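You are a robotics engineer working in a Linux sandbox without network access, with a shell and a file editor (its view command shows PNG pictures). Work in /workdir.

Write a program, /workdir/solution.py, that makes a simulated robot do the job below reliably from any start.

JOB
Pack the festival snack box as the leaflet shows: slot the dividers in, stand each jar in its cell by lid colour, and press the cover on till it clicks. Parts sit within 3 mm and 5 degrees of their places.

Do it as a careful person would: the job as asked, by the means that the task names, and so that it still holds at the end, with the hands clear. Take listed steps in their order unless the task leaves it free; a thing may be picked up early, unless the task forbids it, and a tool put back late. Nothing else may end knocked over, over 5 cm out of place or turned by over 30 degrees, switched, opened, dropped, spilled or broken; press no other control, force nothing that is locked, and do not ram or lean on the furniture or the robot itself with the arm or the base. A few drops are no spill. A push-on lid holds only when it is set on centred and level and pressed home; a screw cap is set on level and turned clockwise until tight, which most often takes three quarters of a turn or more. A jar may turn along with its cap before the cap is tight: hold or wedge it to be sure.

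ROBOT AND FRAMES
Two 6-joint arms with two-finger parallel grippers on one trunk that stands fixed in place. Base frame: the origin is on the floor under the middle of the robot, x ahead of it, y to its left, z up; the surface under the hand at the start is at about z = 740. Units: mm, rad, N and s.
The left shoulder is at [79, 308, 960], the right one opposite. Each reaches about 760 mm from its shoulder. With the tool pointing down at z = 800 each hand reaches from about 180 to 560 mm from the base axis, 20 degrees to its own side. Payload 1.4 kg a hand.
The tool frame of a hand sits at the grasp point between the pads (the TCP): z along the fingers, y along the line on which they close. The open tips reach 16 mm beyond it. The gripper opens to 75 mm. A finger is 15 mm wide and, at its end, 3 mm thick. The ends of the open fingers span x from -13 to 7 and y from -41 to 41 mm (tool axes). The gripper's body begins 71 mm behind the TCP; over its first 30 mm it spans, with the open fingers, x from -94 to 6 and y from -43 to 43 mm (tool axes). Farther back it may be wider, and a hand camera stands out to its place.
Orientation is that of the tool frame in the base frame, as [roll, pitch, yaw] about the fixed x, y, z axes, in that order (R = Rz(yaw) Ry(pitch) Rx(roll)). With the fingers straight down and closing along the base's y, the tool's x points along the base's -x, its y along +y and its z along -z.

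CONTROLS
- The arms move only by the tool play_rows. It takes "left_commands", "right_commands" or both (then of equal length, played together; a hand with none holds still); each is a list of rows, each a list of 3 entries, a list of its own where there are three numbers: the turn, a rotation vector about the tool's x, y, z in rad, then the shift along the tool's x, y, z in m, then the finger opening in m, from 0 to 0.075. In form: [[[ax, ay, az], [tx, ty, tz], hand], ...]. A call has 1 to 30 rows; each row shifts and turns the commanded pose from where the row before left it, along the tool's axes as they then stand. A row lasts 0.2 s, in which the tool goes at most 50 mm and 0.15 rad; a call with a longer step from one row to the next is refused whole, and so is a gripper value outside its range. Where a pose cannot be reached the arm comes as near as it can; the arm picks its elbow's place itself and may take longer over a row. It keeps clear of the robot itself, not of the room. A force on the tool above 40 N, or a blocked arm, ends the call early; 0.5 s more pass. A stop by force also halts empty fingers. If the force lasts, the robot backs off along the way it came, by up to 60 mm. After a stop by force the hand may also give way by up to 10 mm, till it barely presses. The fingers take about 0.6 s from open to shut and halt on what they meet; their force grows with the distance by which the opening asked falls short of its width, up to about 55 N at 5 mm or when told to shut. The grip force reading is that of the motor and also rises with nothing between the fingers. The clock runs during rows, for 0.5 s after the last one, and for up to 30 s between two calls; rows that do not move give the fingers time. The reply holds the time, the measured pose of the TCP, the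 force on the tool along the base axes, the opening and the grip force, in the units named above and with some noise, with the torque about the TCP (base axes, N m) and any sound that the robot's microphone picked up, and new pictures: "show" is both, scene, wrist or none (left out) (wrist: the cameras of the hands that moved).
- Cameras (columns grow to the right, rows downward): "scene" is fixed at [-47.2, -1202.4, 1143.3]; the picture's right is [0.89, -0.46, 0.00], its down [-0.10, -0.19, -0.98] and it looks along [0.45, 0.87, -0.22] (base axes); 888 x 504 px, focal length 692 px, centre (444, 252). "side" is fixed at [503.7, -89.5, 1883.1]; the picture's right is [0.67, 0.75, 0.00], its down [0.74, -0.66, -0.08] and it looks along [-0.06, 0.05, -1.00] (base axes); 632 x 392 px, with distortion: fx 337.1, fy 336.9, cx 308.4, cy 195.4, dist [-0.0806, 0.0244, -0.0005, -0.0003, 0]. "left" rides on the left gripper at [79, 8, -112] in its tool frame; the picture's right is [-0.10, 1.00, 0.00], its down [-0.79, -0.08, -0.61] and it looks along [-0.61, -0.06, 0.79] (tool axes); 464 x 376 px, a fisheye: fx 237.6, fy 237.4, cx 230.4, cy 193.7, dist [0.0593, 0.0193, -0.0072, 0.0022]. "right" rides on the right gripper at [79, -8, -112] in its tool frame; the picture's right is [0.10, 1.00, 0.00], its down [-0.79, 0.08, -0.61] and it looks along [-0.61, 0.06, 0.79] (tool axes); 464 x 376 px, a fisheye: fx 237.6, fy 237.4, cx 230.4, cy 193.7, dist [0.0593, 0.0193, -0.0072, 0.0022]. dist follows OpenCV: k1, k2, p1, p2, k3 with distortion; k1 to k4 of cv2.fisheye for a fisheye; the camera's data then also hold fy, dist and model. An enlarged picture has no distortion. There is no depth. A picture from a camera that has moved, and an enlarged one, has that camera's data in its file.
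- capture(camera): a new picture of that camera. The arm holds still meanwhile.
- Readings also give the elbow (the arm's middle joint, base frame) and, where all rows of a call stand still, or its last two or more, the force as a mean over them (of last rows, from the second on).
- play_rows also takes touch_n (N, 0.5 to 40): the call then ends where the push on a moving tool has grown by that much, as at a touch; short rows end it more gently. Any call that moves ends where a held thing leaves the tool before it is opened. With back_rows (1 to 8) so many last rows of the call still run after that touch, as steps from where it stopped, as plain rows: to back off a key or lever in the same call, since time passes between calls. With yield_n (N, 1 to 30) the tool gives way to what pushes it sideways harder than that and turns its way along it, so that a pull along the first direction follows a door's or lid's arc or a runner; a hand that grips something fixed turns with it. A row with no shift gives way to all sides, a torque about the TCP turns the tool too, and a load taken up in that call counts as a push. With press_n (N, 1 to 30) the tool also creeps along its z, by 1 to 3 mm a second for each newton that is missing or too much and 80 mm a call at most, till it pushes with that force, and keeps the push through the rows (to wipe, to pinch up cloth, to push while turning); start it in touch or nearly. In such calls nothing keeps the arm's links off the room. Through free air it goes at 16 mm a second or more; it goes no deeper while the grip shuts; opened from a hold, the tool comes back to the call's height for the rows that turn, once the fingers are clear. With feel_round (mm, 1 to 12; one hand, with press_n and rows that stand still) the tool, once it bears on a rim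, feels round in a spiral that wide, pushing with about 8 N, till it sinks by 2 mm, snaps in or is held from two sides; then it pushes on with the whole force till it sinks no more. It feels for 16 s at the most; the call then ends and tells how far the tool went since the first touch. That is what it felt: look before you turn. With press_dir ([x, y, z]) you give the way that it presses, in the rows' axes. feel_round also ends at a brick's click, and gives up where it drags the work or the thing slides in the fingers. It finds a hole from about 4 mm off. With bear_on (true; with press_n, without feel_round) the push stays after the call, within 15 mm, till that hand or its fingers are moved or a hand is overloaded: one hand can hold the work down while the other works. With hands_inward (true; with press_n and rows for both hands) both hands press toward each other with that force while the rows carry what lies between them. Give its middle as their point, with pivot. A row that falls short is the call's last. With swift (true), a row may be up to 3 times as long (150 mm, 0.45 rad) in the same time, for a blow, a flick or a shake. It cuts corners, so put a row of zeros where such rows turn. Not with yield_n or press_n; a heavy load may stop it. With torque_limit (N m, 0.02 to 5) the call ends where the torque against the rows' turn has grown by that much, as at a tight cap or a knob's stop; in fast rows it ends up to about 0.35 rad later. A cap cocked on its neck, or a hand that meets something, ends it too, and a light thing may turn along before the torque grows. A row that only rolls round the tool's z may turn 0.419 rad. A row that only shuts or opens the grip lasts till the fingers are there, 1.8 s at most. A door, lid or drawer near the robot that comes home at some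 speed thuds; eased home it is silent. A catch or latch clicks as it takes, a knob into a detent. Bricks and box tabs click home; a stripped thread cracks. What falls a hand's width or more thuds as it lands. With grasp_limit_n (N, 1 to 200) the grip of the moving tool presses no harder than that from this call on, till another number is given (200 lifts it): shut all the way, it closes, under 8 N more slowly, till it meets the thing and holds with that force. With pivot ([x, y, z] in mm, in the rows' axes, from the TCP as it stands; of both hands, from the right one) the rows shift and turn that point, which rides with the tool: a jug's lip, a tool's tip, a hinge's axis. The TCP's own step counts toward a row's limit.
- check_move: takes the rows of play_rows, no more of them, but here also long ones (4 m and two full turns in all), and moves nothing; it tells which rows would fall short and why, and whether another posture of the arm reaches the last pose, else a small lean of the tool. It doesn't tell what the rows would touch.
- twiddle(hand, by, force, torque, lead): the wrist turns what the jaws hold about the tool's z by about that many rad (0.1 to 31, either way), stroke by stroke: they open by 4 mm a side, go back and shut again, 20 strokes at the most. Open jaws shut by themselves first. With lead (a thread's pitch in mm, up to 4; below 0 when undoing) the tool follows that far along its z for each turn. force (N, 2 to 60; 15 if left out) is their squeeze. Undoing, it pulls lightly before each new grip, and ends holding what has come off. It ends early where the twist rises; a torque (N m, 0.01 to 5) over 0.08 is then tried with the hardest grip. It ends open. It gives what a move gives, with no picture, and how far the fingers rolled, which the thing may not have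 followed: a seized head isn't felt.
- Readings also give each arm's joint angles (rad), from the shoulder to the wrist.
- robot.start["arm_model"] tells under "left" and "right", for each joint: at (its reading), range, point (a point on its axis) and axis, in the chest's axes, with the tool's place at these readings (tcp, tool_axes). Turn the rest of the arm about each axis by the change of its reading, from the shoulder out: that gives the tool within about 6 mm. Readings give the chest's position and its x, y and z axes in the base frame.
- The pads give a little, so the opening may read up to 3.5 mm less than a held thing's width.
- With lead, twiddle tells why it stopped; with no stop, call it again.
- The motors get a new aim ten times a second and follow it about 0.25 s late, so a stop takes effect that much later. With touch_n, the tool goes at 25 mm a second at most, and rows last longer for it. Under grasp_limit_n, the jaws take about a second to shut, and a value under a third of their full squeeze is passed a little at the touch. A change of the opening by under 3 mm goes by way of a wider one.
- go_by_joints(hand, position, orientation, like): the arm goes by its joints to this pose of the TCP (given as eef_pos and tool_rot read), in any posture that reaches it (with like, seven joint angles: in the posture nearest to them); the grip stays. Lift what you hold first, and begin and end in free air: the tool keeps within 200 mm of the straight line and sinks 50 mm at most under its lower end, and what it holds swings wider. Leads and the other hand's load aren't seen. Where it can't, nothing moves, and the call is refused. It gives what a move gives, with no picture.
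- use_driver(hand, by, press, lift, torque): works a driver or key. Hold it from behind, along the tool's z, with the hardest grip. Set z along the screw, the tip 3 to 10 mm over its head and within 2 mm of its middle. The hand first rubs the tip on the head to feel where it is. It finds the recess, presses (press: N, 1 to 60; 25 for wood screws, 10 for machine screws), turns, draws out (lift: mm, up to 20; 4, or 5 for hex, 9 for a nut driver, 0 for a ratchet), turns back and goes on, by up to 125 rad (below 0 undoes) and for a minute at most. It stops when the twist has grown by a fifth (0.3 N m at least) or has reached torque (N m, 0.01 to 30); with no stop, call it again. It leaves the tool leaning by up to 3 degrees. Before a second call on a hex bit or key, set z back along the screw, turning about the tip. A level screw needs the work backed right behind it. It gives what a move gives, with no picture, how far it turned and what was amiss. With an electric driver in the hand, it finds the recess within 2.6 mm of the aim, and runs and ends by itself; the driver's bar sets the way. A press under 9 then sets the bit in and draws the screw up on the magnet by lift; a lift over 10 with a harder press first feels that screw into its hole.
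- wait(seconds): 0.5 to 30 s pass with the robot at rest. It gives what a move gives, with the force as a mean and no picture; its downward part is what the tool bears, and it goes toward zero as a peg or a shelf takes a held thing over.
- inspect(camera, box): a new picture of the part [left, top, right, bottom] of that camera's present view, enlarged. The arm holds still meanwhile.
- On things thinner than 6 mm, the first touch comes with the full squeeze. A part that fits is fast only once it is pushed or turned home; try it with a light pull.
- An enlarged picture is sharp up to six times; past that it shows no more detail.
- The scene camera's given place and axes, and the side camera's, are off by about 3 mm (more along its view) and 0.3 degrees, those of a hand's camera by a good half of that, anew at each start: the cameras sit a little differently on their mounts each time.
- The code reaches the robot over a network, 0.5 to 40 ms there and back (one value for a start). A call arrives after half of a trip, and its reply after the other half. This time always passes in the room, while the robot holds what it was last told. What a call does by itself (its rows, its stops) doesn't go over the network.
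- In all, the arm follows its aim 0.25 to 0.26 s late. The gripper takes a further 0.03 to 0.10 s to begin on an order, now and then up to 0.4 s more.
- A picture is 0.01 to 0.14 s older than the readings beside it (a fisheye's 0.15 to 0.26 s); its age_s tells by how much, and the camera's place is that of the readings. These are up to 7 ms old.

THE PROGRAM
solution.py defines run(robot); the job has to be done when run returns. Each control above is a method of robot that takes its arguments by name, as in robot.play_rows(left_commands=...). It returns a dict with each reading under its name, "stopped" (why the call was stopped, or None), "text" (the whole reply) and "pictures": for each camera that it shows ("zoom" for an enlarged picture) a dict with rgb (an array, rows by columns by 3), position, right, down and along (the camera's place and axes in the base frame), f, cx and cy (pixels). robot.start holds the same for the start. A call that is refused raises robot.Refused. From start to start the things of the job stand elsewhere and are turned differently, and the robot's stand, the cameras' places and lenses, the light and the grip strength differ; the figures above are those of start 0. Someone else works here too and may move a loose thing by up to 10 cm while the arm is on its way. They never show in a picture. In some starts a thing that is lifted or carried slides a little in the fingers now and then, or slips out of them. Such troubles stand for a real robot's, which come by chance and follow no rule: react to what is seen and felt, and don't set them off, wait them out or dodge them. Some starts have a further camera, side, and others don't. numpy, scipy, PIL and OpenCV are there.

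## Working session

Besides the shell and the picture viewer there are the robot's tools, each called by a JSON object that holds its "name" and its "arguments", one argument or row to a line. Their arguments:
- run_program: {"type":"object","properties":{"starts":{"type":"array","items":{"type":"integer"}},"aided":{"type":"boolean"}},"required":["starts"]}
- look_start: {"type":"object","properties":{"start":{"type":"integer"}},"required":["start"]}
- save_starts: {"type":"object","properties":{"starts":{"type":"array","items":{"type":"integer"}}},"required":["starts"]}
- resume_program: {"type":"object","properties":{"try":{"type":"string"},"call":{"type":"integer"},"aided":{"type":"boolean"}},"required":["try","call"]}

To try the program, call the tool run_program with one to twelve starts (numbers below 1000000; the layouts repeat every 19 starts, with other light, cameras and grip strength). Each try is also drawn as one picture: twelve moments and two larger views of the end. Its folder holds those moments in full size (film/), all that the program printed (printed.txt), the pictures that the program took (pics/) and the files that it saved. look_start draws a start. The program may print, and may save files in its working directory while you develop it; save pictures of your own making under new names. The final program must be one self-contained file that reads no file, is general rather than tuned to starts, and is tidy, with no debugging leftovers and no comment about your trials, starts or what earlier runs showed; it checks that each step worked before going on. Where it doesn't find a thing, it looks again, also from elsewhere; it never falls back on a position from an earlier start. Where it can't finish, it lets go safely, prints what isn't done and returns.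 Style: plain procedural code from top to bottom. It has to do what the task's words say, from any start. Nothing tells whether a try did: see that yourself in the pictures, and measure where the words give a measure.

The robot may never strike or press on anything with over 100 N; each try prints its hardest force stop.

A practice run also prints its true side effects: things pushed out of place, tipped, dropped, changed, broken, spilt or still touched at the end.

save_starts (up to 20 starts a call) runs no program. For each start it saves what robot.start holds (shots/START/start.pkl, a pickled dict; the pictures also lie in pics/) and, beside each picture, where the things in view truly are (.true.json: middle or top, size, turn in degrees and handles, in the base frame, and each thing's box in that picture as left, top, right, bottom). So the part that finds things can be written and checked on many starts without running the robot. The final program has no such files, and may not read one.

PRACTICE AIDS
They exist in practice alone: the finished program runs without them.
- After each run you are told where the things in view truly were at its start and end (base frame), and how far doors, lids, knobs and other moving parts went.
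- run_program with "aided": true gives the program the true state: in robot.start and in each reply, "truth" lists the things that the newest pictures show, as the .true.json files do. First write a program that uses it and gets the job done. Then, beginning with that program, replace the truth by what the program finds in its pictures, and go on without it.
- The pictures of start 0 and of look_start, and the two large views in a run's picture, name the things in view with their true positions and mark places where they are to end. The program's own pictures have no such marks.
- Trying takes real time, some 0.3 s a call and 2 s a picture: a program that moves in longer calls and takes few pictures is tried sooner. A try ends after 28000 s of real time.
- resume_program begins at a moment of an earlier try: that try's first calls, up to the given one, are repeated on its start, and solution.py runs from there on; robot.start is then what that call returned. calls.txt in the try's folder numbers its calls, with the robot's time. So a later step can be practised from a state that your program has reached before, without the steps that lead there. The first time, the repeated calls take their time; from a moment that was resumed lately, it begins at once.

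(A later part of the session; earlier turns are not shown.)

```bash
cd /workdir && cat src/p1_geometry.py src/p2_shapes.py src/p3_vision.py
```

```text
"""Packs the festival snack box: dividers, jars by lid colour, cover.

The hand cameras measure the parts by fitting their outlines. One Kalman filter holds the places of all
parts together with the errors of both arms' readings. Units are mm, rad and N.
"""
import itertools

import cv2
import numpy as np
from scipy.linalg import block_diag
from scipy.ndimage import correlate1d
from scipy.spatial import ConvexHull
from scipy.spatial.transform import Rotation

HANDS = ('left', 'right')
SIDE = {'left': 1.0, 'right': -1.0}
OTHER = {'left': 'right', 'right': 'left'}


# ---------------------------------------------------------------- frames

def rot(v):
    return cv2.Rodrigues(np.array(v, float))[0]


def rotvec(R):
    return Rotation.from_matrix(R).as_rotvec()


def frame(R, p):
    T = np.eye(4)
    T[:3, :3], T[:3, 3] = R, p
    return T


def inv(T):
    return frame(T[:3, :3].T, -T[:3, :3].T @ T[:3, 3])


def shift(x=0.0, y=0.0, z=0.0, yaw=0.0):
    return frame(rot([0, 0, yaw]), [x, y, z])


def apply(T, P):
    return np.asarray(P, float) @ T[:3, :3].T + T[:3, 3]


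def twist(v):
    return frame(rot(v[3:]), v[:3])


def untwist(T):
    return np.r_[T[:3, 3], rotvec(T[:3, :3])]


def adjoint(T):
    """Carries a small shift and turn from the frame T into the frame in which T is given."""
    x, y, z = T[:3, 3]
    A = np.zeros((6, 6))
    A[:3, :3] = A[3:, 3:] = T[:3, :3]
    A[:3, 3:] = np.array([[0, -z, y], [z, 0, -x], [-y, x, 0]]) @ T[:3, :3]
    return A


def yaw_of(T):
    return np.arctan2(T[1, 0], T[0, 0])


def length(v, axis=None):
    return np.linalg.norm(v, axis=axis)


# ---------------------------------------------------------------- the arms' kinematics

SHOULDER = {hand: np.array([60.0, 300.0 * SIDE[hand], 960.0]) for hand in HANDS}
LINKS = np.array([[0, 0, 0], [20, 0, 0], [0, 0, 264], [245, 0, 60], [0, 0, -74], [0, 0, 0]], float)
AXES = np.array([[0, 0, 1], [0, 1, 0], [0, 1, 0], [0, 1, 0], [1, 0, 0], [0, 0, 1]], float)
TOOL_DOWN = np.diag([-1.0, 1.0, -1.0])
FLANGE = frame(TOOL_DOWN, [-44, 0, -166.3])
PAD = np.array([0.0, 0.0, 8.0])       # the point between the pads that is put on a part, in the tool's frame
LONGEST_SPAN = 513.5
JOINT_RANGE = np.radians([[-100, -60, -60, -82, -80, -112], [100, 100, 65, -7, 80, 112]])


def tool_axes(heading, tilt=0.0, lean=0.0):
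    """heading: the way from the camera to the fingers; tilt: fingers swung that way; lean: swung to its left."""
    return rot([0, 0, heading]) @ rot([lean, 0, 0]) @ rot([0, -tilt, 0]) @ TOOL_DOWN


def link_frames(hand, q):
    frames = [frame(np.eye(3), SHOULDER[hand])]
    for link, axis, angle in zip(LINKS, AXES, q):
        frames.append(frames[-1] @ frame(rot(axis * angle), link))
    return np.array(frames[1:] + [frames[-1] @ FLANGE])


def forward(hand, q):
    return link_frames(hand, q)[-1]


def inverse(hand, T):
    """The joint angles for a tool pose. A pose out of reach is drawn in toward the shoulder."""
    wrist = (T @ inv(FLANGE))[:3, 3] - SHOULDER[hand]
    swing = np.arctan2(wrist[1], wrist[0])
    M = rot([0, 0, -swing]) @ T[:3, :3] @ TOOL_DOWN
    pitch, lean, roll = np.arctan2(M[0, 2], M[2, 2]), -np.arcsin(M[1, 2]), np.arctan2(M[1, 0], M[1, 1])
    out = length(wrist[:2]) - LINKS[1, 0] - LINKS[4, 2] * np.sin(pitch)
    up = wrist[2] - LINKS[4, 2] * np.cos(pitch)
    out = min(out, np.sqrt(max(LONGEST_SPAN ** 2 - up ** 2, 0)))
    span, upper, fore = np.hypot(out, up), length(LINKS[2]), length(LINKS[3])
    at_shoulder = np.arccos(np.clip((upper ** 2 + span ** 2 - fore ** 2) / (2 * upper * span), -1, 1))
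    at_wrist = np.arccos(np.clip((fore ** 2 + span ** 2 - upper ** 2) / (2 * fore * span), -1, 1))
    shoulder = np.pi / 2 - np.arctan2(up, out) - at_shoulder
    forearm = at_wrist - np.arctan2(up, out) + np.arctan2(LINKS[3, 2], LINKS[3, 0])
    return np.array([swing, shoulder, forearm - shoulder, pitch - forearm, lean, roll])


def jacobian(hand, q, point=(0, 0, 0)):
    """Shift of a point of the tool and turn of the tool, in base axes, for each joint."""
    frames = link_frames(hand, q)
    axes = np.einsum('nij,nj->ni', frames[:6, :3, :3], AXES)
    return np.c_[np.cross(axes, apply(frames[-1], point) - frames[:6, :3, 3]), axes].T


def weight_torques(hand, q):
    """Rough torques of the arm's own weight on its joints, in N m."""
    frames = link_frames(hand, q)
    centres = np.vstack([frames[2:5, :3, 3], apply(frames[5], [0, 0, -70])])
    weights = np.outer([15, 10, 5, 7], [0, 0, -0.001])
    return np.array([np.cross(centres - T[:3, 3], weights)[max(j - 2, 0):].sum(0) @ T[:3, :3] @ AXES[j]
                     for j, T in enumerate(frames[:6])])


def read_joints(reply, hand):
    """The joint angles of a reply, counted as above, and refined by the finer reading of the tool's place."""
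    q = np.delete(np.array(reply[hand + '_joint angles'], float), 2) - np.array([0, 0, 1, 1, 1, 0]) * np.pi / 2
    q *= [-SIDE[hand], 1, 1, 1, SIDE[hand], SIDE[hand]]
    J = jacobian(hand, q)[:3]
    return q + J.T @ np.linalg.solve(J @ J.T + np.eye(3) * 140.0 ** 2, reply[hand + '_eef_pos'] - forward(hand, q)[:3, 3])


# ---------------------------------------------------------------- the parts of the kit

BOARD = 752.0                 # height given to the surface under the box; the arms are calibrated against it
BOX = (89.5, 118.6, 33.0)     # half depth, half width, height
FLOOR = 4.0
PITCH = 58.0
JAR = (22.0, 52.0)            # radius, height
HALF_LENGTH = {'long': 115.5, 'short': 86.5}
DIVIDER_HEIGHT = 28.0
COVER = (93.8, 123.0, 36.5)
KNOB_TOP = 63.0
COLOURS = ('red', 'green', 'yellow', 'blue')

# Usual, lowest and highest tint (log R/G, log G/B) of each material.
PAINT = {
    'board':  ((0.03, 0.12), (-0.2, -0.2), (0.3, 0.5)),
    'ivory':  ((0.05, 0.2), (-0.15, -0.15), (0.3, 0.8)),
    'bright': ((0.05, 0.15), (-0.15, -0.15), (0.3, 0.7)),
    'maroon': ((0.95, 0.15), (0.35, -0.4), (2.6, 1.2)),
    'gold':   ((0.25, 1.0), (-0.05, 0.3), (0.55, 2.5)),
    'orange': ((0.7, 1.0), (0.3, 0.3), (1.2, 2.5)),
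    'red':    ((1.2, 0.0), (0.25, -0.4), (2.8, 0.5)),
    'green':  ((-0.9, 0.55), (-2.8, 0.05), (-0.15, 1.6)),
    'blue':   ((-0.6, -0.8), (-2.0, -2.0), (0.0, -0.15)),
    'yellow': ((0.2, 1.4), (-0.05, 0.35), (0.5, 3.0)),
    'brown':  ((0.3, 0.35), (-0.3, -0.3), (1.0, 1.5)),
    'hand':   ((0.05, 0.05), (-0.3, -0.3), (0.5, 0.8)),
}
PAINT_NUMBER = {paint: number for number, paint in enumerate(PAINT)}
USUAL, LOWEST, HIGHEST = np.array(list(PAINT.values())).transpose(1, 0, 2)


def solid(points, paint, traced=True, spacing=4.0):
    """A convex piece. Its marks lie along its edges: place, direction and the normals of the two faces."""
    points = np.array(points, float)
    hull = ConvexHull(points)
    normals, marks = hull.equations[:, :3], []
    for i, neighbours in enumerate(hull.neighbors if traced else []):
        for k, j in enumerate(neighbours):
            if i < j and normals[i] @ normals[j] < 0.9999:
                a, b = points[np.delete(hull.simplices[i], k)]
                count = int(length(b - a) / spacing + 0.7)
                marks += [np.r_[a + (n + 0.5) / count * (b - a), (b - a) / length(b - a), normals[i], normals[j]]
                          for n in range(count)]
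    planes = hull.equations[np.unique(hull.equations.round(4) + 0.0, axis=0, return_index=True)[1]]
    return dict(points=points, planes=planes, paint=PAINT_NUMBER[paint], marks=np.reshape(marks, (-1, 12)),
                middle=points.mean(0), radius=length(points - points.mean(0), 1).max())


def corners(xs, ys, zs):
    return np.array(list(itertools.product(xs, ys, zs)), float)


def rings(*sizes):
    turn = np.arange(32) * np.pi / 16
    return np.vstack([np.c_[r * np.cos(turn), r * np.sin(turn), np.full(32, z)] for r, z in sizes])


def box_shape(x=BOX[0], y=BOX[1], top=BOX[2], wall=2.5, rib=4.85, deep=5.5, floor=FLOOR):
    shape = [solid(corners((-x, x), (-y, y), (0, floor)), 'gold', False)]
    for s in (-1, 1):
        shape += [solid(corners((s * x, s * (x - wall)), (-y, y), (floor, top)), 'maroon'),
                  solid(corners((-x, x), (s * y, s * (y - wall)), (floor, top)), 'maroon'),
                  solid(corners((s * x, s * (x + 10)), (-62, 62), (0, 6.5)), 'hand', False),
                  solid(corners((-54, 54), (s * y, s * (y + 10)), (0, 6.5)), 'hand', False)]
        for side in (-1, 1):
            cut = [(side * u, z) for u, z in ((1.8, floor), (rib, floor), (rib, top), (4.2, top), (1.8, top - 4))]
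            shape += [solid([(s * (x - wall - d), at + u, z) for u, z in cut for d in (0, deep)], 'gold')
                      for at in (-PITCH, 0, PITCH)]
            shape += [solid([(at + u, s * (y - wall - d), z) for u, z in cut for d in (0, deep)], 'gold')
                      for at in (-PITCH / 2, PITCH / 2)]
    return shape


def jar_shape(colour, radius=JAR[0], neck=39.6, top=JAR[1], bevel=1.5, flat=20.0):
    return [solid(rings((radius, neck), (radius, top - bevel), (flat, top)), colour),
            solid(rings((20.5, 0), (20.5, neck)), 'brown', False)]


def plate(cut, paint):
    return solid([(x, y, z) for x, z in cut for y in (-1.5, 1.5)], paint)


def long_shape(end=HALF_LENGTH['long'], top=DIVIDER_HEIGHT, mouth=3.8, bevel=2.5):
    shape = [plate([(s * x, z) for s in (-1, 1) for x, z in ((end - bevel, 0), (end, bevel), (end, 14))], 'ivory')]
    for a, b in itertools.pairwise((-2 * end, -PITCH, 0, PITCH, 2 * end)):
        cut = [(np.clip(x, -end, end), z) for u, z in ((1.8, 14), (1.8, top - 2.5), (mouth, top - 0.1), (mouth, top))
               for x in (a + u, b - u)]
        shape += [plate(cut[:6], 'ivory'), plate(cut[4:], 'bright')]
    return shape


def short_shape(end=HALF_LENGTH['short'], top=DIVIDER_HEIGHT, bevel=2.5, notch=2.0):
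    shape = [plate([(x, z) for x in (-end, end) for z in (14, top)], 'orange'),
             plate([(s * (PITCH / 2 - notch), z) for s in (-1, 1) for z in (0, 14)], 'orange')]
    cut = ((PITCH / 2 + notch, 14), (PITCH / 2 + notch, 0), (end - bevel, 0), (end, bevel), (end, 14))
    return shape + [plate([(s * x, z) for x, z in cut], 'orange') for s in (-1, 1)]


def cover_shape(x=COVER[0], y=COVER[1], roof=COVER[2], top=KNOB_TOP, wall=2.5, band=4.0, head=15.0, stem=9.0, thick=9.0):
    shape = [solid(rings((stem, top - thick - 4), (head, top - thick), (head, top - 1.5), (head - 1.5, top)), 'gold', spacing=3),
             solid(rings((stem, roof + 4), (stem, top - thick - 4)), 'gold'),
             solid(rings((14, roof), (stem, roof + 4)), 'gold')]
    for s in (-1, 1):
        shape += [solid(corners((s * x, s * (x - wall)), (-y, y), (0, band)), 'gold'),
                  solid(corners((-x, x), (s * y, s * (y - wall)), (0, band)), 'gold')]
    return shape


def hand_shape(gap):
    """What a hand hides in the pictures, with a margin."""
    shape = [solid(corners((-94, 8), (-58, 58), (-110, -68)), 'hand', False),
             solid(corners((-84, -4), (-40, 40), (-270, -110)), 'hand', False)]
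    for s in (-1, 1):
        tip = corners((-5, 8), (s * (gap / 2 - 2), s * (gap / 2 + 5)), (18,))
        root = corners((-70, 8), (s * (gap / 2 - 1), s * (gap / 2 + 32)), (-70,))
        shape.append(solid(np.vstack([tip, root]), 'hand', False))
    return shape


SHAPES = dict(box=box_shape(), long=long_shape(), short=short_shape(), cover=cover_shape(),
              **{colour: jar_shape(colour) for colour in COLOURS})
# The block that each kind fills, the corners of its underside, and the pieces of it that a hand must keep off.
BLOCK = {kind: solid(corners((-x, x), (-y, y), (0, z)), 'board', False) for kind, (x, y, z) in dict(
    box=BOX, cover=COVER, **{kind: (end, 1.5, DIVIDER_HEIGHT) for kind, end in HALF_LENGTH.items()}).items()}
BLOCK.update(dict.fromkeys(COLOURS, solid(rings((JAR[0], 0), JAR)[::2], 'board', False)))
FEET = {kind: block['points'][block['points'][:, 2] == 0] for kind, block in BLOCK.items()}
BULK = {kind: [block] for kind, block in BLOCK.items()}
BULK.update(cover=[BLOCK['cover'], SHAPES['cover'][0]],
            box=[piece for piece in SHAPES['box'] if piece['paint'] == PAINT_NUMBER['maroon']])


# ---------------------------------------------------------------- fitting a shape to a picture

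def project(pic, P):
    return P[..., :2] / np.maximum(P[..., 2:], 1e-3) * pic['f'] + pic['centre']


def in_picture(pic, uv, margin=4):
    return np.all((uv > margin) & (uv < np.array(pic['rgb'].shape[1::-1]) - 1 - margin), -1)


def sample(image, uv):
    uv = np.clip(uv, -1e4, 1e4).astype(np.float32)
    return cv2.remap(image, uv[..., 0], uv[..., 1], cv2.INTER_LINEAR, borderMode=cv2.BORDER_REPLICATE)


def tint(rgb):
    return -np.diff(np.log(rgb + 8.0))


def likeness(tints, paint):
    odd = np.maximum(np.maximum(LOWEST[paint] - tints, tints - HIGHEST[paint]), 0).sum(-1)
    return np.exp(-(odd / 0.15) ** 2)


def cast(pic, scene, uv):
    """The paint and the number of the solid that each pixel sees. scene: (pose in the camera's frame, shape) pairs."""
    rays = np.c_[(uv - pic['centre']) / pic['f'], np.ones(len(uv))]
    unit = rays / length(rays, 1)[:, None]
    depth, paint, owner = np.full(len(uv), 1e6), np.zeros(len(uv), int), np.full(len(uv), -1)
    for number, (T, piece) in enumerate((T, piece) for T, shape in scene for piece in shape):
        middle = apply(T, piece['middle'])
        near = np.flatnonzero((unit @ middle) ** 2 > middle @ middle - piece['radius'] ** 2)
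        if len(near):
            normals = piece['planes'][:, :3] @ T[:3, :3].T
            slope = rays[near] @ normals.T + 1e-12
            meet = (normals @ T[:3, 3] - piece['planes'][:, 3]) / slope
            enter = np.where(slope < 0, meet, -1e9).max(1)
            hit = (enter > 0) & (enter < np.where(slope > 0, meet, 1e9).min(1)) & (enter < depth[near])
            depth[near[hit]], paint[near[hit]], owner[near[hit]] = enter[hit], piece['paint'], number
    return paint, owner


def outline(pic, T, shape, others):
    """The visible marks on a shape's outline: places, pixels, outward normals, and the paints inside and outside."""
    marks = np.vstack([np.c_[piece['marks'], np.full(len(piece['marks']), i)] for i, piece in enumerate(shape)])
    view = marks[:, :3] - inv(T)[:3, 3]
    P = apply(T, marks[:, :3])
    uv = project(pic, P)
    keep = (np.sum(view * marks[:, 6:9], 1) * np.sum(view * marks[:, 9:12], 1) < 0) & (P[:, 2] > 20) & in_picture(pic, uv)
    marks, view, uv = marks[keep], view[keep], uv[keep]
    across = np.cross(view, marks[:, 3:6])
    across *= np.sign(np.sum(across * (marks[:, 6:9] + marks[:, 9:12]), 1))[:, None]
    normal = (across @ T[:3, :3].T)[:, :2]
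    normal /= length(normal, 1)[:, None] + 1e-9
    seen = cast(pic, [(T, shape)] + others, np.vstack([uv + k * normal for k in (-1.6, -0.2, 0.5, 2.5)]))
    paint, owner = (a.reshape(4, len(uv)) for a in seen)
    keep = ((owner[1] == marks[:, 12]) & (paint[0] == paint[1]) & (paint[1] != paint[2]) & (paint[2] == paint[3])
            & (paint[2] != PAINT_NUMBER['hand']))
    return marks[keep, :3], uv[keep], normal[keep], paint[1, keep], paint[2, keep]


def edge_scores(pic, uv, normal, inner, outer, reach):
    """How well each place along the normals looks like the step from the inner paint to the outer, and where it lies."""
    steps = np.arange(-reach - 3, reach + 4)
    line = uv[:, None] + steps[:, None] * normal[:, None]
    along = normal[:, None, ::-1] * [1, -1]
    rgb = np.mean([sample(pic['rgb'], line + k * along) for k in (-1.5, -0.5, 0.5, 1.5)], 0)
    inside, outside = (rgb[:, 1:-5] + rgb[:, 2:-4]) / 2, (rgb[:, 4:-2] + rgb[:, 5:-1]) / 2
    way = (USUAL[inner] - USUAL[outer]) * [1, 0.6]
    step = np.sum((tint(inside) - tint(outside)) * (way / (length(way, 1)[:, None] + 1e-9))[:, None], 2)
    brighter = np.log((inside.sum(2) + 24) / (outside.sum(2) + 24))
    pale = length(way, 1) < 0.1
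    step[pale] = np.where((inner == PAINT_NUMBER['bright'])[:, None], brighter, np.abs(brighter))[pale]
    score = (np.tanh(np.maximum(step - 0.04, 0) / 0.2) * likeness(tint(inside), inner[:, None])
             * (0.6 + 0.4 * likeness(tint(outside), outer[:, None])))
    slope = correlate1d(length(rgb[:, 2:] - rgb[:, :-2], 2), [0.2, 0.6, 0.2], axis=1)
    before, here, after = slope[:, 1:-3], slope[:, 2:-2], slope[:, 3:-1]
    peak = (here >= before) & (here > after)
    return score * peak, steps[3:-3] + peak * 0.5 * (before - after) / np.minimum(before - 2 * here + after, -1e-6)


def best_match(score, J, z, scale):
    """A search by a shrinking cloud of guesses for the change of z that puts most marks on an edge."""
    rng = np.random.default_rng(0)
    score, J = score[::len(J) // 250 + 1], J[::len(J) // 250 + 1]
    cloud = rng.normal(size=(1500, len(z))) * 1.3 * scale
    for blur in np.geomspace(max(0.35 * np.median(length(J, 1)) * scale, 1.2), 1.0, 6):
        width = int(2 * blur) + 1
        padded = np.pad(score, ((0, 0), (width + 1, width + 1)))
        soft = np.max([np.roll(padded, k, 1) * np.exp(-0.5 * (k / blur) ** 2) for k in range(-width, width + 1)], 0)
        at = np.clip(np.rint(cloud @ J.T).astype(int) + soft.shape[1] // 2, 0, soft.shape[1] - 1)
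        merit = soft[np.arange(len(J)), at].mean(1) - 0.004 * np.sum((z + cloud) ** 2, 1)
        best = cloud[np.argsort(-merit)[:60]]
        pick = rng.integers(60, size=(3, 900))
        cloud = np.vstack([best, best[pick[0] // 3] + 0.5 * (best[pick[1]] - best[pick[2]])])
    return best[0]


def fit(pic, T, shape, others, spread):
    """Moves a shape from T (camera's frame) onto its outline, by z times the columns of spread (one sigma each).

    Gives z, the information on it, and the share and the count of the marks that lie on an edge.
    """
    unit = np.eye(spread.shape[1])
    z = np.zeros(len(unit))
    for scale in (1.0, 0.3, 0, 0):
        X, uv, normal, inner, outer = outline(pic, T @ twist(spread @ z), shape, others)
        if len(X) < 8:
            return dict(z=z, info=0 * unit, share=0.0, count=0, marks=len(X))
        J = np.stack([np.sum((project(pic, apply(T @ twist(spread @ (z + 0.01 * e)), X)) - uv) * normal, 1) / 0.01
                      for e in unit], 1)
        sway = np.percentile(length(J, 1), 70) * scale
        score, exact = edge_scores(pic, uv, normal, inner, outer, int(np.clip(3 * sway + 3, 6, 90)))
        dz = best_match(score, J, z, scale) if sway > 0.8 else 0 * z
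        rows, noise = np.arange(len(X)), 0.5 ** 2 * max(1.0, len(X) / 25)
        for slack in (3.0, 2.0, 1.5, 1.2, 1.0):
            miss = exact - (J @ dz)[:, None]
            k = np.argmax(score * np.exp(-0.5 * (miss / (1.5 * slack)) ** 2), 1)
            weight = score[rows, k] / (1 + (miss[rows, k] / slack) ** 2) ** 2
            info = J.T @ (J * weight[:, None]) / noise
            dz = np.linalg.solve(info + unit, J.T @ (weight * exact[rows, k]) / noise - z)
        z = z + dz
    good = (score[rows, k] > 0.2) & (np.abs(exact[rows, k] - J @ dz) < 1.5)
    pic['dbg'] = (uv + normal * (J @ dz)[:, None], good, X, exact[rows, k] - J @ dz, inner, outer, normal)  # DEV
    return dict(z=z, info=info, share=good.mean(), count=int(good.sum()), marks=len(X))
```

```bash
cd /workdir && cat src/p4_filter.py src/p5_motion.py
```

```text
# ---------------------------------------------------------------- what is known: the Kalman filter

# The joints stick until the command leads them by this much.
BAND = np.radians([0.48, 1.6, 1.0, 0.88, 0.78, 0.83])
# A joint's true angle differs from its reading by terms that go with: nothing, the load, the angle, the lead, chance.
JOINT_TERMS = np.radians([[0] * 6, [0] * 6, [0] * 6, [-0.2, -0.1, -0.11, -0.12, -0.17, -0.15], [0] * 6]).ravel()
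JOINT_SIGMA = np.radians([[1.7] * 6, [0, 0.1, 0.1, 0.6, 0.6, 0], [0.4] * 6, [0.06] * 6, [0.15] * 6]).ravel()


def camera_frame(shot):
    return frame(Rotation.from_matrix(np.c_[shot['right'], shot['down'], shot['along']]).as_matrix(), shot['position'])


def new_world(robot):
    w = dict(robot=robot, value={}, at={}, parent={}, kind={}, P=np.zeros((0, 0)), arm={}, sounds='', packed={}, walls=[])
    for hand in HANDS:
        q = read_joints(robot.start, hand)
        lens = inv(forward(hand, q)) @ camera_frame(robot.start['pictures'][hand])
        w['arm'][hand] = dict(q=q, command=forward(hand, q), lead=np.zeros(6), gap=75.0, width=75.0, lens=lens, holds=None)
        set_state(w, hand + ' shoulder', shift(*SHOULDER[hand]), [4, 4, 10, 0.004, 0.004, 0.004])
        set_state(w, hand + ' joints', JOINT_TERMS.copy(), JOINT_SIGMA)
        set_state(w, hand + ' camera', lens, [1.8, 1.8, 2.2, 0.004, 0.004, 0.004], hand)
    return w


def set_state(w, name, value, sigma, parent=None, H=None):
    """Gives an entry a new value with this uncertainty, beside what it takes over from other entries through H."""
    if name not in w['at']:
        w['at'][name] = slice(len(w['P']), len(w['P']) + len(sigma))
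        w['P'] = np.pad(w['P'], (0, len(sigma)))
    at, P = w['at'][name], w['P']
    H = np.zeros((len(sigma), len(P))) if H is None else H
    shared = H @ P
    P[at], P[:, at] = shared, shared.T
    P[at, at] = shared @ H.T
    w['value'][name], w['parent'][name] = value, parent
    loosen(w, name, sigma)


def loosen(w, name, sigma):
    """Adds uncertainty to an entry: in its own axes, or for a held part in those of the tool, about the pads."""
    spread = np.diag(sigma)
    if name in w['kind'] and w['parent'][name]:
        spread = adjoint(inv(w['value'][name]) @ shift(*PAD)) @ spread
    w['P'][w['at'][name], w['at'][name]] += spread @ spread.T


def joint_terms(hand, q, lead):
    factors = (np.ones(6), weight_torques(hand, q) - [0, 10, 6, 0, 0, 0], q, np.clip(lead / BAND, -1, 1), np.ones(6))
    return np.hstack([np.diag(factor) for factor in factors])


def locate(w, name):
    """The pose of a hand, a camera or a part, and how it moves, in its own axes, with the filter's entries."""
    if name is None:
        return np.eye(4), np.zeros((6, len(w['P'])))
    if name in HANDS:
        terms = joint_terms(name, w['arm'][name]['q'], w['arm'][name]['lead'])
        q = w['arm'][name]['q'] + terms @ w['value'][name + ' joints']
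        parent, at, own = name + ' shoulder', w['at'][name + ' joints'], shift(*-SHOULDER[name]) @ forward(name, q)
        moves = block_diag(own[:3, :3].T, own[:3, :3].T) @ jacobian(name, q) @ terms
    else:
        parent, at, own, moves = w['parent'][name], w['at'][name], w['value'][name], np.eye(6)
    T, H = locate(w, parent)
    H = adjoint(inv(own)) @ H
    H[:, at] += moves
    return T @ own, H


def pose(w, name):
    return locate(w, name)[0]


def relate(w, seen_from, name):
    (A, HA), (B, HB) = locate(w, seen_from), locate(w, name)
    return inv(A) @ B, HB - adjoint(inv(B) @ A) @ HA


def correct(w, H, spread, z, info):
    """Takes in a measurement: what H describes was found at spread @ z, where spread @ spread.T was its covariance."""
    gain = w['P'] @ H.T @ np.linalg.inv(spread).T
    unit = np.eye(len(z))
    P = w['P'] - gain @ (unit - np.linalg.inv(unit + info)) @ gain.T
    w['P'] = (P + P.T) / 2
    change = gain @ z
    for name, value in w['value'].items():
        step = change[w['at'][name]]
        w['value'][name] = value @ twist(step) if value.ndim == 2 else value + step


def note_joints(w, hand, q, lead):
    """Takes in a new posture; the chance term of the joints' errors fades with the way gone."""
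    arm = w['arm'][hand]
    kept = np.exp(-0.03 - length(q - arm['q']) / 0.6)
    at = slice(w['at'][hand + ' joints'].stop - 6, w['at'][hand + ' joints'].stop)
    w['value'][hand + ' joints'][-6:] *= kept
    w['P'][at] *= kept
    w['P'][:, at] *= kept
    w['P'][at, at] += np.diag(JOINT_SIGMA[-6:] ** 2) * (1 - kept ** 2)
    arm.update(q=q, lead=lead)


def scene_of(w, pic, without=None):
    """All known parts and both hands in the camera's frame."""
    to_camera = inv(pose(w, pic['camera']) @ pic['turn'])
    return ([(to_camera @ pose(w, name), SHAPES[kind]) for name, kind in w['kind'].items() if name != without]
            + [(to_camera @ pose(w, hand), pic['hands'][hand]) for hand in HANDS])


def measure(w, pic, name, share, count=10):
    """Looks for a part near its known place. Where enough of its outline is there, the filter takes that in."""
    T, H = relate(w, pic['camera'], name)
    blur = np.diag([0.1, 0.1, 0.1, 0.001, 0.001, 0.001]) ** 2
    spread = np.linalg.cholesky(H @ w['P'] @ H.T + blur)
    found = fit(pic, inv(pic['turn']) @ T, SHAPES[w['kind'][name]], scene_of(w, pic, name), spread)
    seen = found['share'] >= share and found['count'] >= count and length(found['z']) < 6
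    pic.setdefault('fits', []).append((name, seen, found, pic.pop('dbg', None)))  # DEV
    if seen:
        correct(w, H, spread, found['z'], found['info'])
        pic['seen'].add(name)
    elif found['marks'] >= 20:
        pic['missed'].add(name)
    return seen


def picture_of(w, hand, shot):
    arm = w['arm'][hand]
    return dict(rgb=shot['rgb'].astype(np.float32), f=shot['f'], centre=np.array([shot['cx'], shot['cy']]) - 0.5,
                camera=hand + ' camera', turn=inv(forward(hand, arm['q']) @ arm['lens']) @ camera_frame(shot),
                hands={h: hand_shape(w['arm'][h]['width']) for h in HANDS}, seen=set(), missed=set())


def look(w, hand, toward=None, half=150):
    """Takes a picture with a hand's camera and measures every known part in it."""
    whole = w['robot'].start['pictures'][hand]
    middle = np.array([whole['cx'], 0])
    if toward is not None:
        ray = apply(inv(pose(w, hand + ' camera')), toward)
        middle = [whole['cx'], whole['cy']] + whole['f'] * np.arccos(ray[2] / length(ray)) * ray[:2] / (length(ray[:2]) + 1e-9)
    u, v = np.clip(middle, half, np.array(whole['rgb'].shape[1::-1]) - half).astype(int).tolist()
    reply = w['robot'].inspect(camera=hand, box=[u - half, v - half, u + half, v + half])
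    pic = picture_of(w, hand, reply['pictures']['zoom'])
    measure_all(w, pic)
    return pic


def measure_all(w, pic):
    eye = pose(w, pic['camera'])[:3, 3]
    for name in sorted(w['kind'], key=lambda name: (name != 'box', length(pose(w, name)[:3, 3] - eye))):
        measure(w, pic, name, 0.6 if w['kind'][name] in COLOURS else 0.42)


# ---------------------------------------------------------------- moving

SAG = np.radians([0, -0.25, -0.15, 0, 0, 0])
STIFFNESS = np.array([80, 80, 80, 10, 10, 10]) * 1000.0
CRUISE = BOARD + 145


def joints_for(w, hand, T, rough=False):
    """The joint readings at which the tool truly is at T."""
    true = inverse(hand, shift(*SHOULDER[hand]) @ inv(w['value'][hand + ' shoulder']) @ T)
    errors = w['value'][hand + ' joints']
    return true - (errors[:6] if rough else joint_terms(hand, true - errors[:6], np.zeros(6)) @ errors)


def note_reply(w, hand, reply):
    arm = w['arm'][hand]
    q = read_joints(reply, hand)
    note_joints(w, hand, q, inverse(hand, arm['command']) - SAG - q)
    arm.update(width=reply[hand + '_width'], force=np.array(reply[hand + '_force']))
    w['sounds'] += ' '.join(line for line in reply['text'].splitlines() if 'click' in line)


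def reset_command(w, hand):
    """After a stop the commanded pose is not known; this sets it to where the tool is."""
    arm = w['arm'][hand]
    arm['command'] = forward(hand, arm['q'])
    try:
        note_reply(w, hand, w['robot'].go_by_joints(
            hand=hand, position=arm['command'][:3, 3].tolist(),
            orientation=Rotation.from_matrix(arm['command'][:3, :3]).as_euler('xyz').tolist()))
    except w['robot'].Refused:
        pass


def play(w, hand, aims):
    """Commands these joint angles in turn. False if the robot stopped short."""
    arm, rows = w['arm'][hand], []
    for aim in aims:
        goal = forward(hand, aim + SAG)
        way = untwist(inv(arm['command']) @ goal)
        for left in range(int(max(length(way[:3]) / 48, length(way[3:]) / 0.145)) + 1, 0, -1):
            step = (untwist(inv(arm['command']) @ goal) / left / [1000, 1000, 1000, 1, 1, 1]).round(4)
            arm['command'] = arm['command'] @ frame(rot(step[3:]), step[:3] * 1000)
            rows.append([step[3:].tolist(), step[:3].tolist(), arm['gap'] / 1000])
    for first in range(0, len(rows), 30):
        reply = w['robot'].play_rows(**{hand + '_commands': rows[first:first + 30]})
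        note_reply(w, hand, reply)
        if reply['stopped'] or 'out of reach' in reply['text']:
            reset_command(w, hand)
            return False
    return True


def set_gap(w, hand, gap):
    arm = w['arm'][hand]
    arm['gap'] = gap
    play(w, hand, [inverse(hand, arm['command']) - SAG] * 2)


def move(w, hand, goal, straight=True, speed=30.0, wiggle=0.0):
    """Eases the tool to the goal, each joint led by what its friction takes. speed: mm a row at the most."""
    here, q = pose(w, hand), w['arm'][hand]['q']
    way = untwist(inv(here) @ goal)
    count = int(1.5 * max(length(way[:3]) / speed, length(way[3:]) / 0.13)) + 3
    share = np.linspace(0, 1, count + 1)[:, None]
    share = share ** 2 * (3 - 2 * share)
    if straight:
        path = np.array([joints_for(w, hand, here @ twist(way * s)) for s in share])
        path += (q - path[0]) * (1 - share)
    else:
        path = q + (joints_for(w, hand, goal) - q) * share
    lead = np.tanh(np.diff(path, axis=0) / np.diff(share, axis=0) / 0.003) * (BAND - JOINT_TERMS[18:24])
    if wiggle:
        lead[:, 3:] = np.outer((-1) ** np.arange(count), wiggle * BAND[3:])
        lead[-1, 3:] = 0
    return play(w, hand, path[1:] + lead)


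def misfit(T, goal, points):
    """How far the points lie from where they would be at the goal: sideways, and in height."""
    miss = apply(T, points) - apply(goal, points)
    return length(miss[:, :2], 1).max(), np.abs(miss[:, 2]).max()


def settle(w, hand, goal, points, within):
    """Brings these points of the tool to the goal: a fading to and fro of the command frees the sticking joints."""
    arm = w['arm'][hand]
    for _ in range(5):
        here = pose(w, hand)
        sideways, height = misfit(here, goal, points)
        if sideways < within and height < within + 1.5:
            return True
        if sideways > 5 or height > 5:
            move(w, hand, goal)
            continue
        free = np.array([1, 1, -1, 1, 1, 1] if sideways > 3 or height > within + 1.0 else [1, 0, 0, 1, 1, 1])
        q = joints_for(w, hand, here)
        step = joints_for(w, hand, goal) - q
        if not free.all():
            J = np.vstack([jacobian(hand, q, point)[:3] * [[1], [1], [0.3]] for point in points]) / np.sqrt(len(points))
            J = np.vstack([J, 20 * jacobian(hand, q)[3:]])
            step = np.linalg.lstsq(J * free, J @ step, rcond=1e-6)[0]
        swings = np.linspace(2.2, 1.0, 10) * (-1) ** np.arange(10)
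        play(w, hand, [q] + [q + step + swing * BAND * free for swing in swings] + [q + step])
    return False


def hand_points(w, hand, gap):
    """Points on the fingers, the gripper's body and the camera, in the tool's frame."""
    points = [corners((-94, -44, 6), (-58, -20, 20, 58), (-71, -110)),
              w['arm'][hand]['lens'][:3, 3] + corners((-16, 0, 16), (-16, 16), (-16, 0, 16))]
    for z in (16, 8, 0, -10, -20, -32, -45, -60):
        back, thick = -2 - 0.75 * (16 - z), 3.5 + 0.35 * (16 - z)
        points += [corners((back, (back + 7) / 2, 7), (s * gap / 2, s * (gap / 2 + thick)), (z,)) for s in (-1, 1)]
    return np.vstack(points)


def obstacles(w, without=None):
    """The planes that bound each thing standing about, the board and the leaflet too."""
    return [np.array([[0, 0, 1, -BOARD]])] + w['walls'] + [
        piece['planes'] @ inv(w['value'][name]) for name, kind in w['kind'].items()
        if name != without and w['parent'][name] is None for piece in BULK[kind]]


def clearance(points, things):
    planes = np.vstack(things)
    firsts = np.cumsum([0] + [len(thing) for thing in things[:-1]])
    return np.maximum.reduceat(points @ planes[:, :3].T + planes[:, 3], firsts, axis=1).min()


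def raised(T, height):
    return shift(z=max(height - T[2, 3], 0)) @ T


def rest_pose(hand):
    return frame(tool_axes(0.9 * SIDE[hand]), SHOULDER[hand] + [130, 200 * SIDE[hand], 20])


def travel(w, hand, goal):
    """Takes the hand to the goal over the top of everything."""
    here = pose(w, hand)
    if length((here - goal)[:2, 3]) > 25 or length(untwist(inv(here) @ goal)[3:]) > 0.2:
        if here[2, 3] < CRUISE - 15:
            move(w, hand, raised(here, CRUISE))
        for _ in range(3):
            if move(w, hand, raised(goal, CRUISE), straight=False, speed=40):
                break
        if goal[2, 3] > CRUISE - 3:
            return
    move(w, hand, goal)


def park(w, hand):
    if length((pose(w, hand) - rest_pose(hand))[:3, 3]) > 40:
        travel(w, hand, rest_pose(hand))


def strain(w, hand, T):
    """How awkward a pose is for the arm; infinite out of reach."""
    q = joints_for(w, hand, T, rough=True)
    if np.any(q < JOINT_RANGE[0]) or np.any(q > JOINT_RANGE[1]):
        return np.inf
    return (max(-0.6 - q[2], 0) / 0.3) ** 2 + q[4] ** 2 + 0.1 * q[5] ** 2


def view_pose(w, hand, point, distance, turn, tilt, things):
    """The steepest pose from which the hand's camera sees the point past the fingers, or None."""
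    heading = np.arctan2(*(point - SHOULDER[hand])[1::-1]) + turn
    for tilt in np.arange(tilt, 0.95, 0.05):
        R = tool_axes(heading, tilt)
        T = frame(R, point - R @ (w['arm'][hand]['lens'][:3, 3] + distance * np.array([-0.31, 0, 0.95])))
        T = raised(T, BOARD + 110)
        if strain(w, hand, T) < 1.5 and clearance(apply(T, hand_points(w, hand, 75)), things) > 25:
            return T
    return None


def view(w, hand, point, distance, turn=0.0, tilt=0.0):
    """Goes and looks at a point. Gives the picture, or None if the hand has no view of it."""
    goal = view_pose(w, hand, np.array(point), distance, turn, tilt, obstacles(w))
    if goal is None:
        return None
    park(w, OTHER[hand])
    w['arm'][hand]['gap'] = 75.0
    travel(w, hand, goal)
    return look(w, hand)


def watch(w, hand, point):
    """Brings the other hand's camera to where it sees this hand's work from the side. False if there is no such place."""
    helper, held = OTHER[hand], w['arm'][hand]['holds']
    busy = [(hand, piece) for piece in hand_shape(75)] + ([(held, BLOCK[w['kind'][held]])] if held else [])
    things = obstacles(w) + [piece['planes'] @ inv(pose(w, name)) - [0, 0, 0, 45] for name, piece in busy]
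    for distance in (380, 430, 480, 540):
        goal = view_pose(w, helper, point, distance, 0, 0.65, things)
        if goal is not None:
            w['arm'][helper]['gap'] = 75.0
            if length((pose(w, helper) - goal)[:3, 3]) > 20:
                travel(w, helper, goal)
            return True
    return False
```

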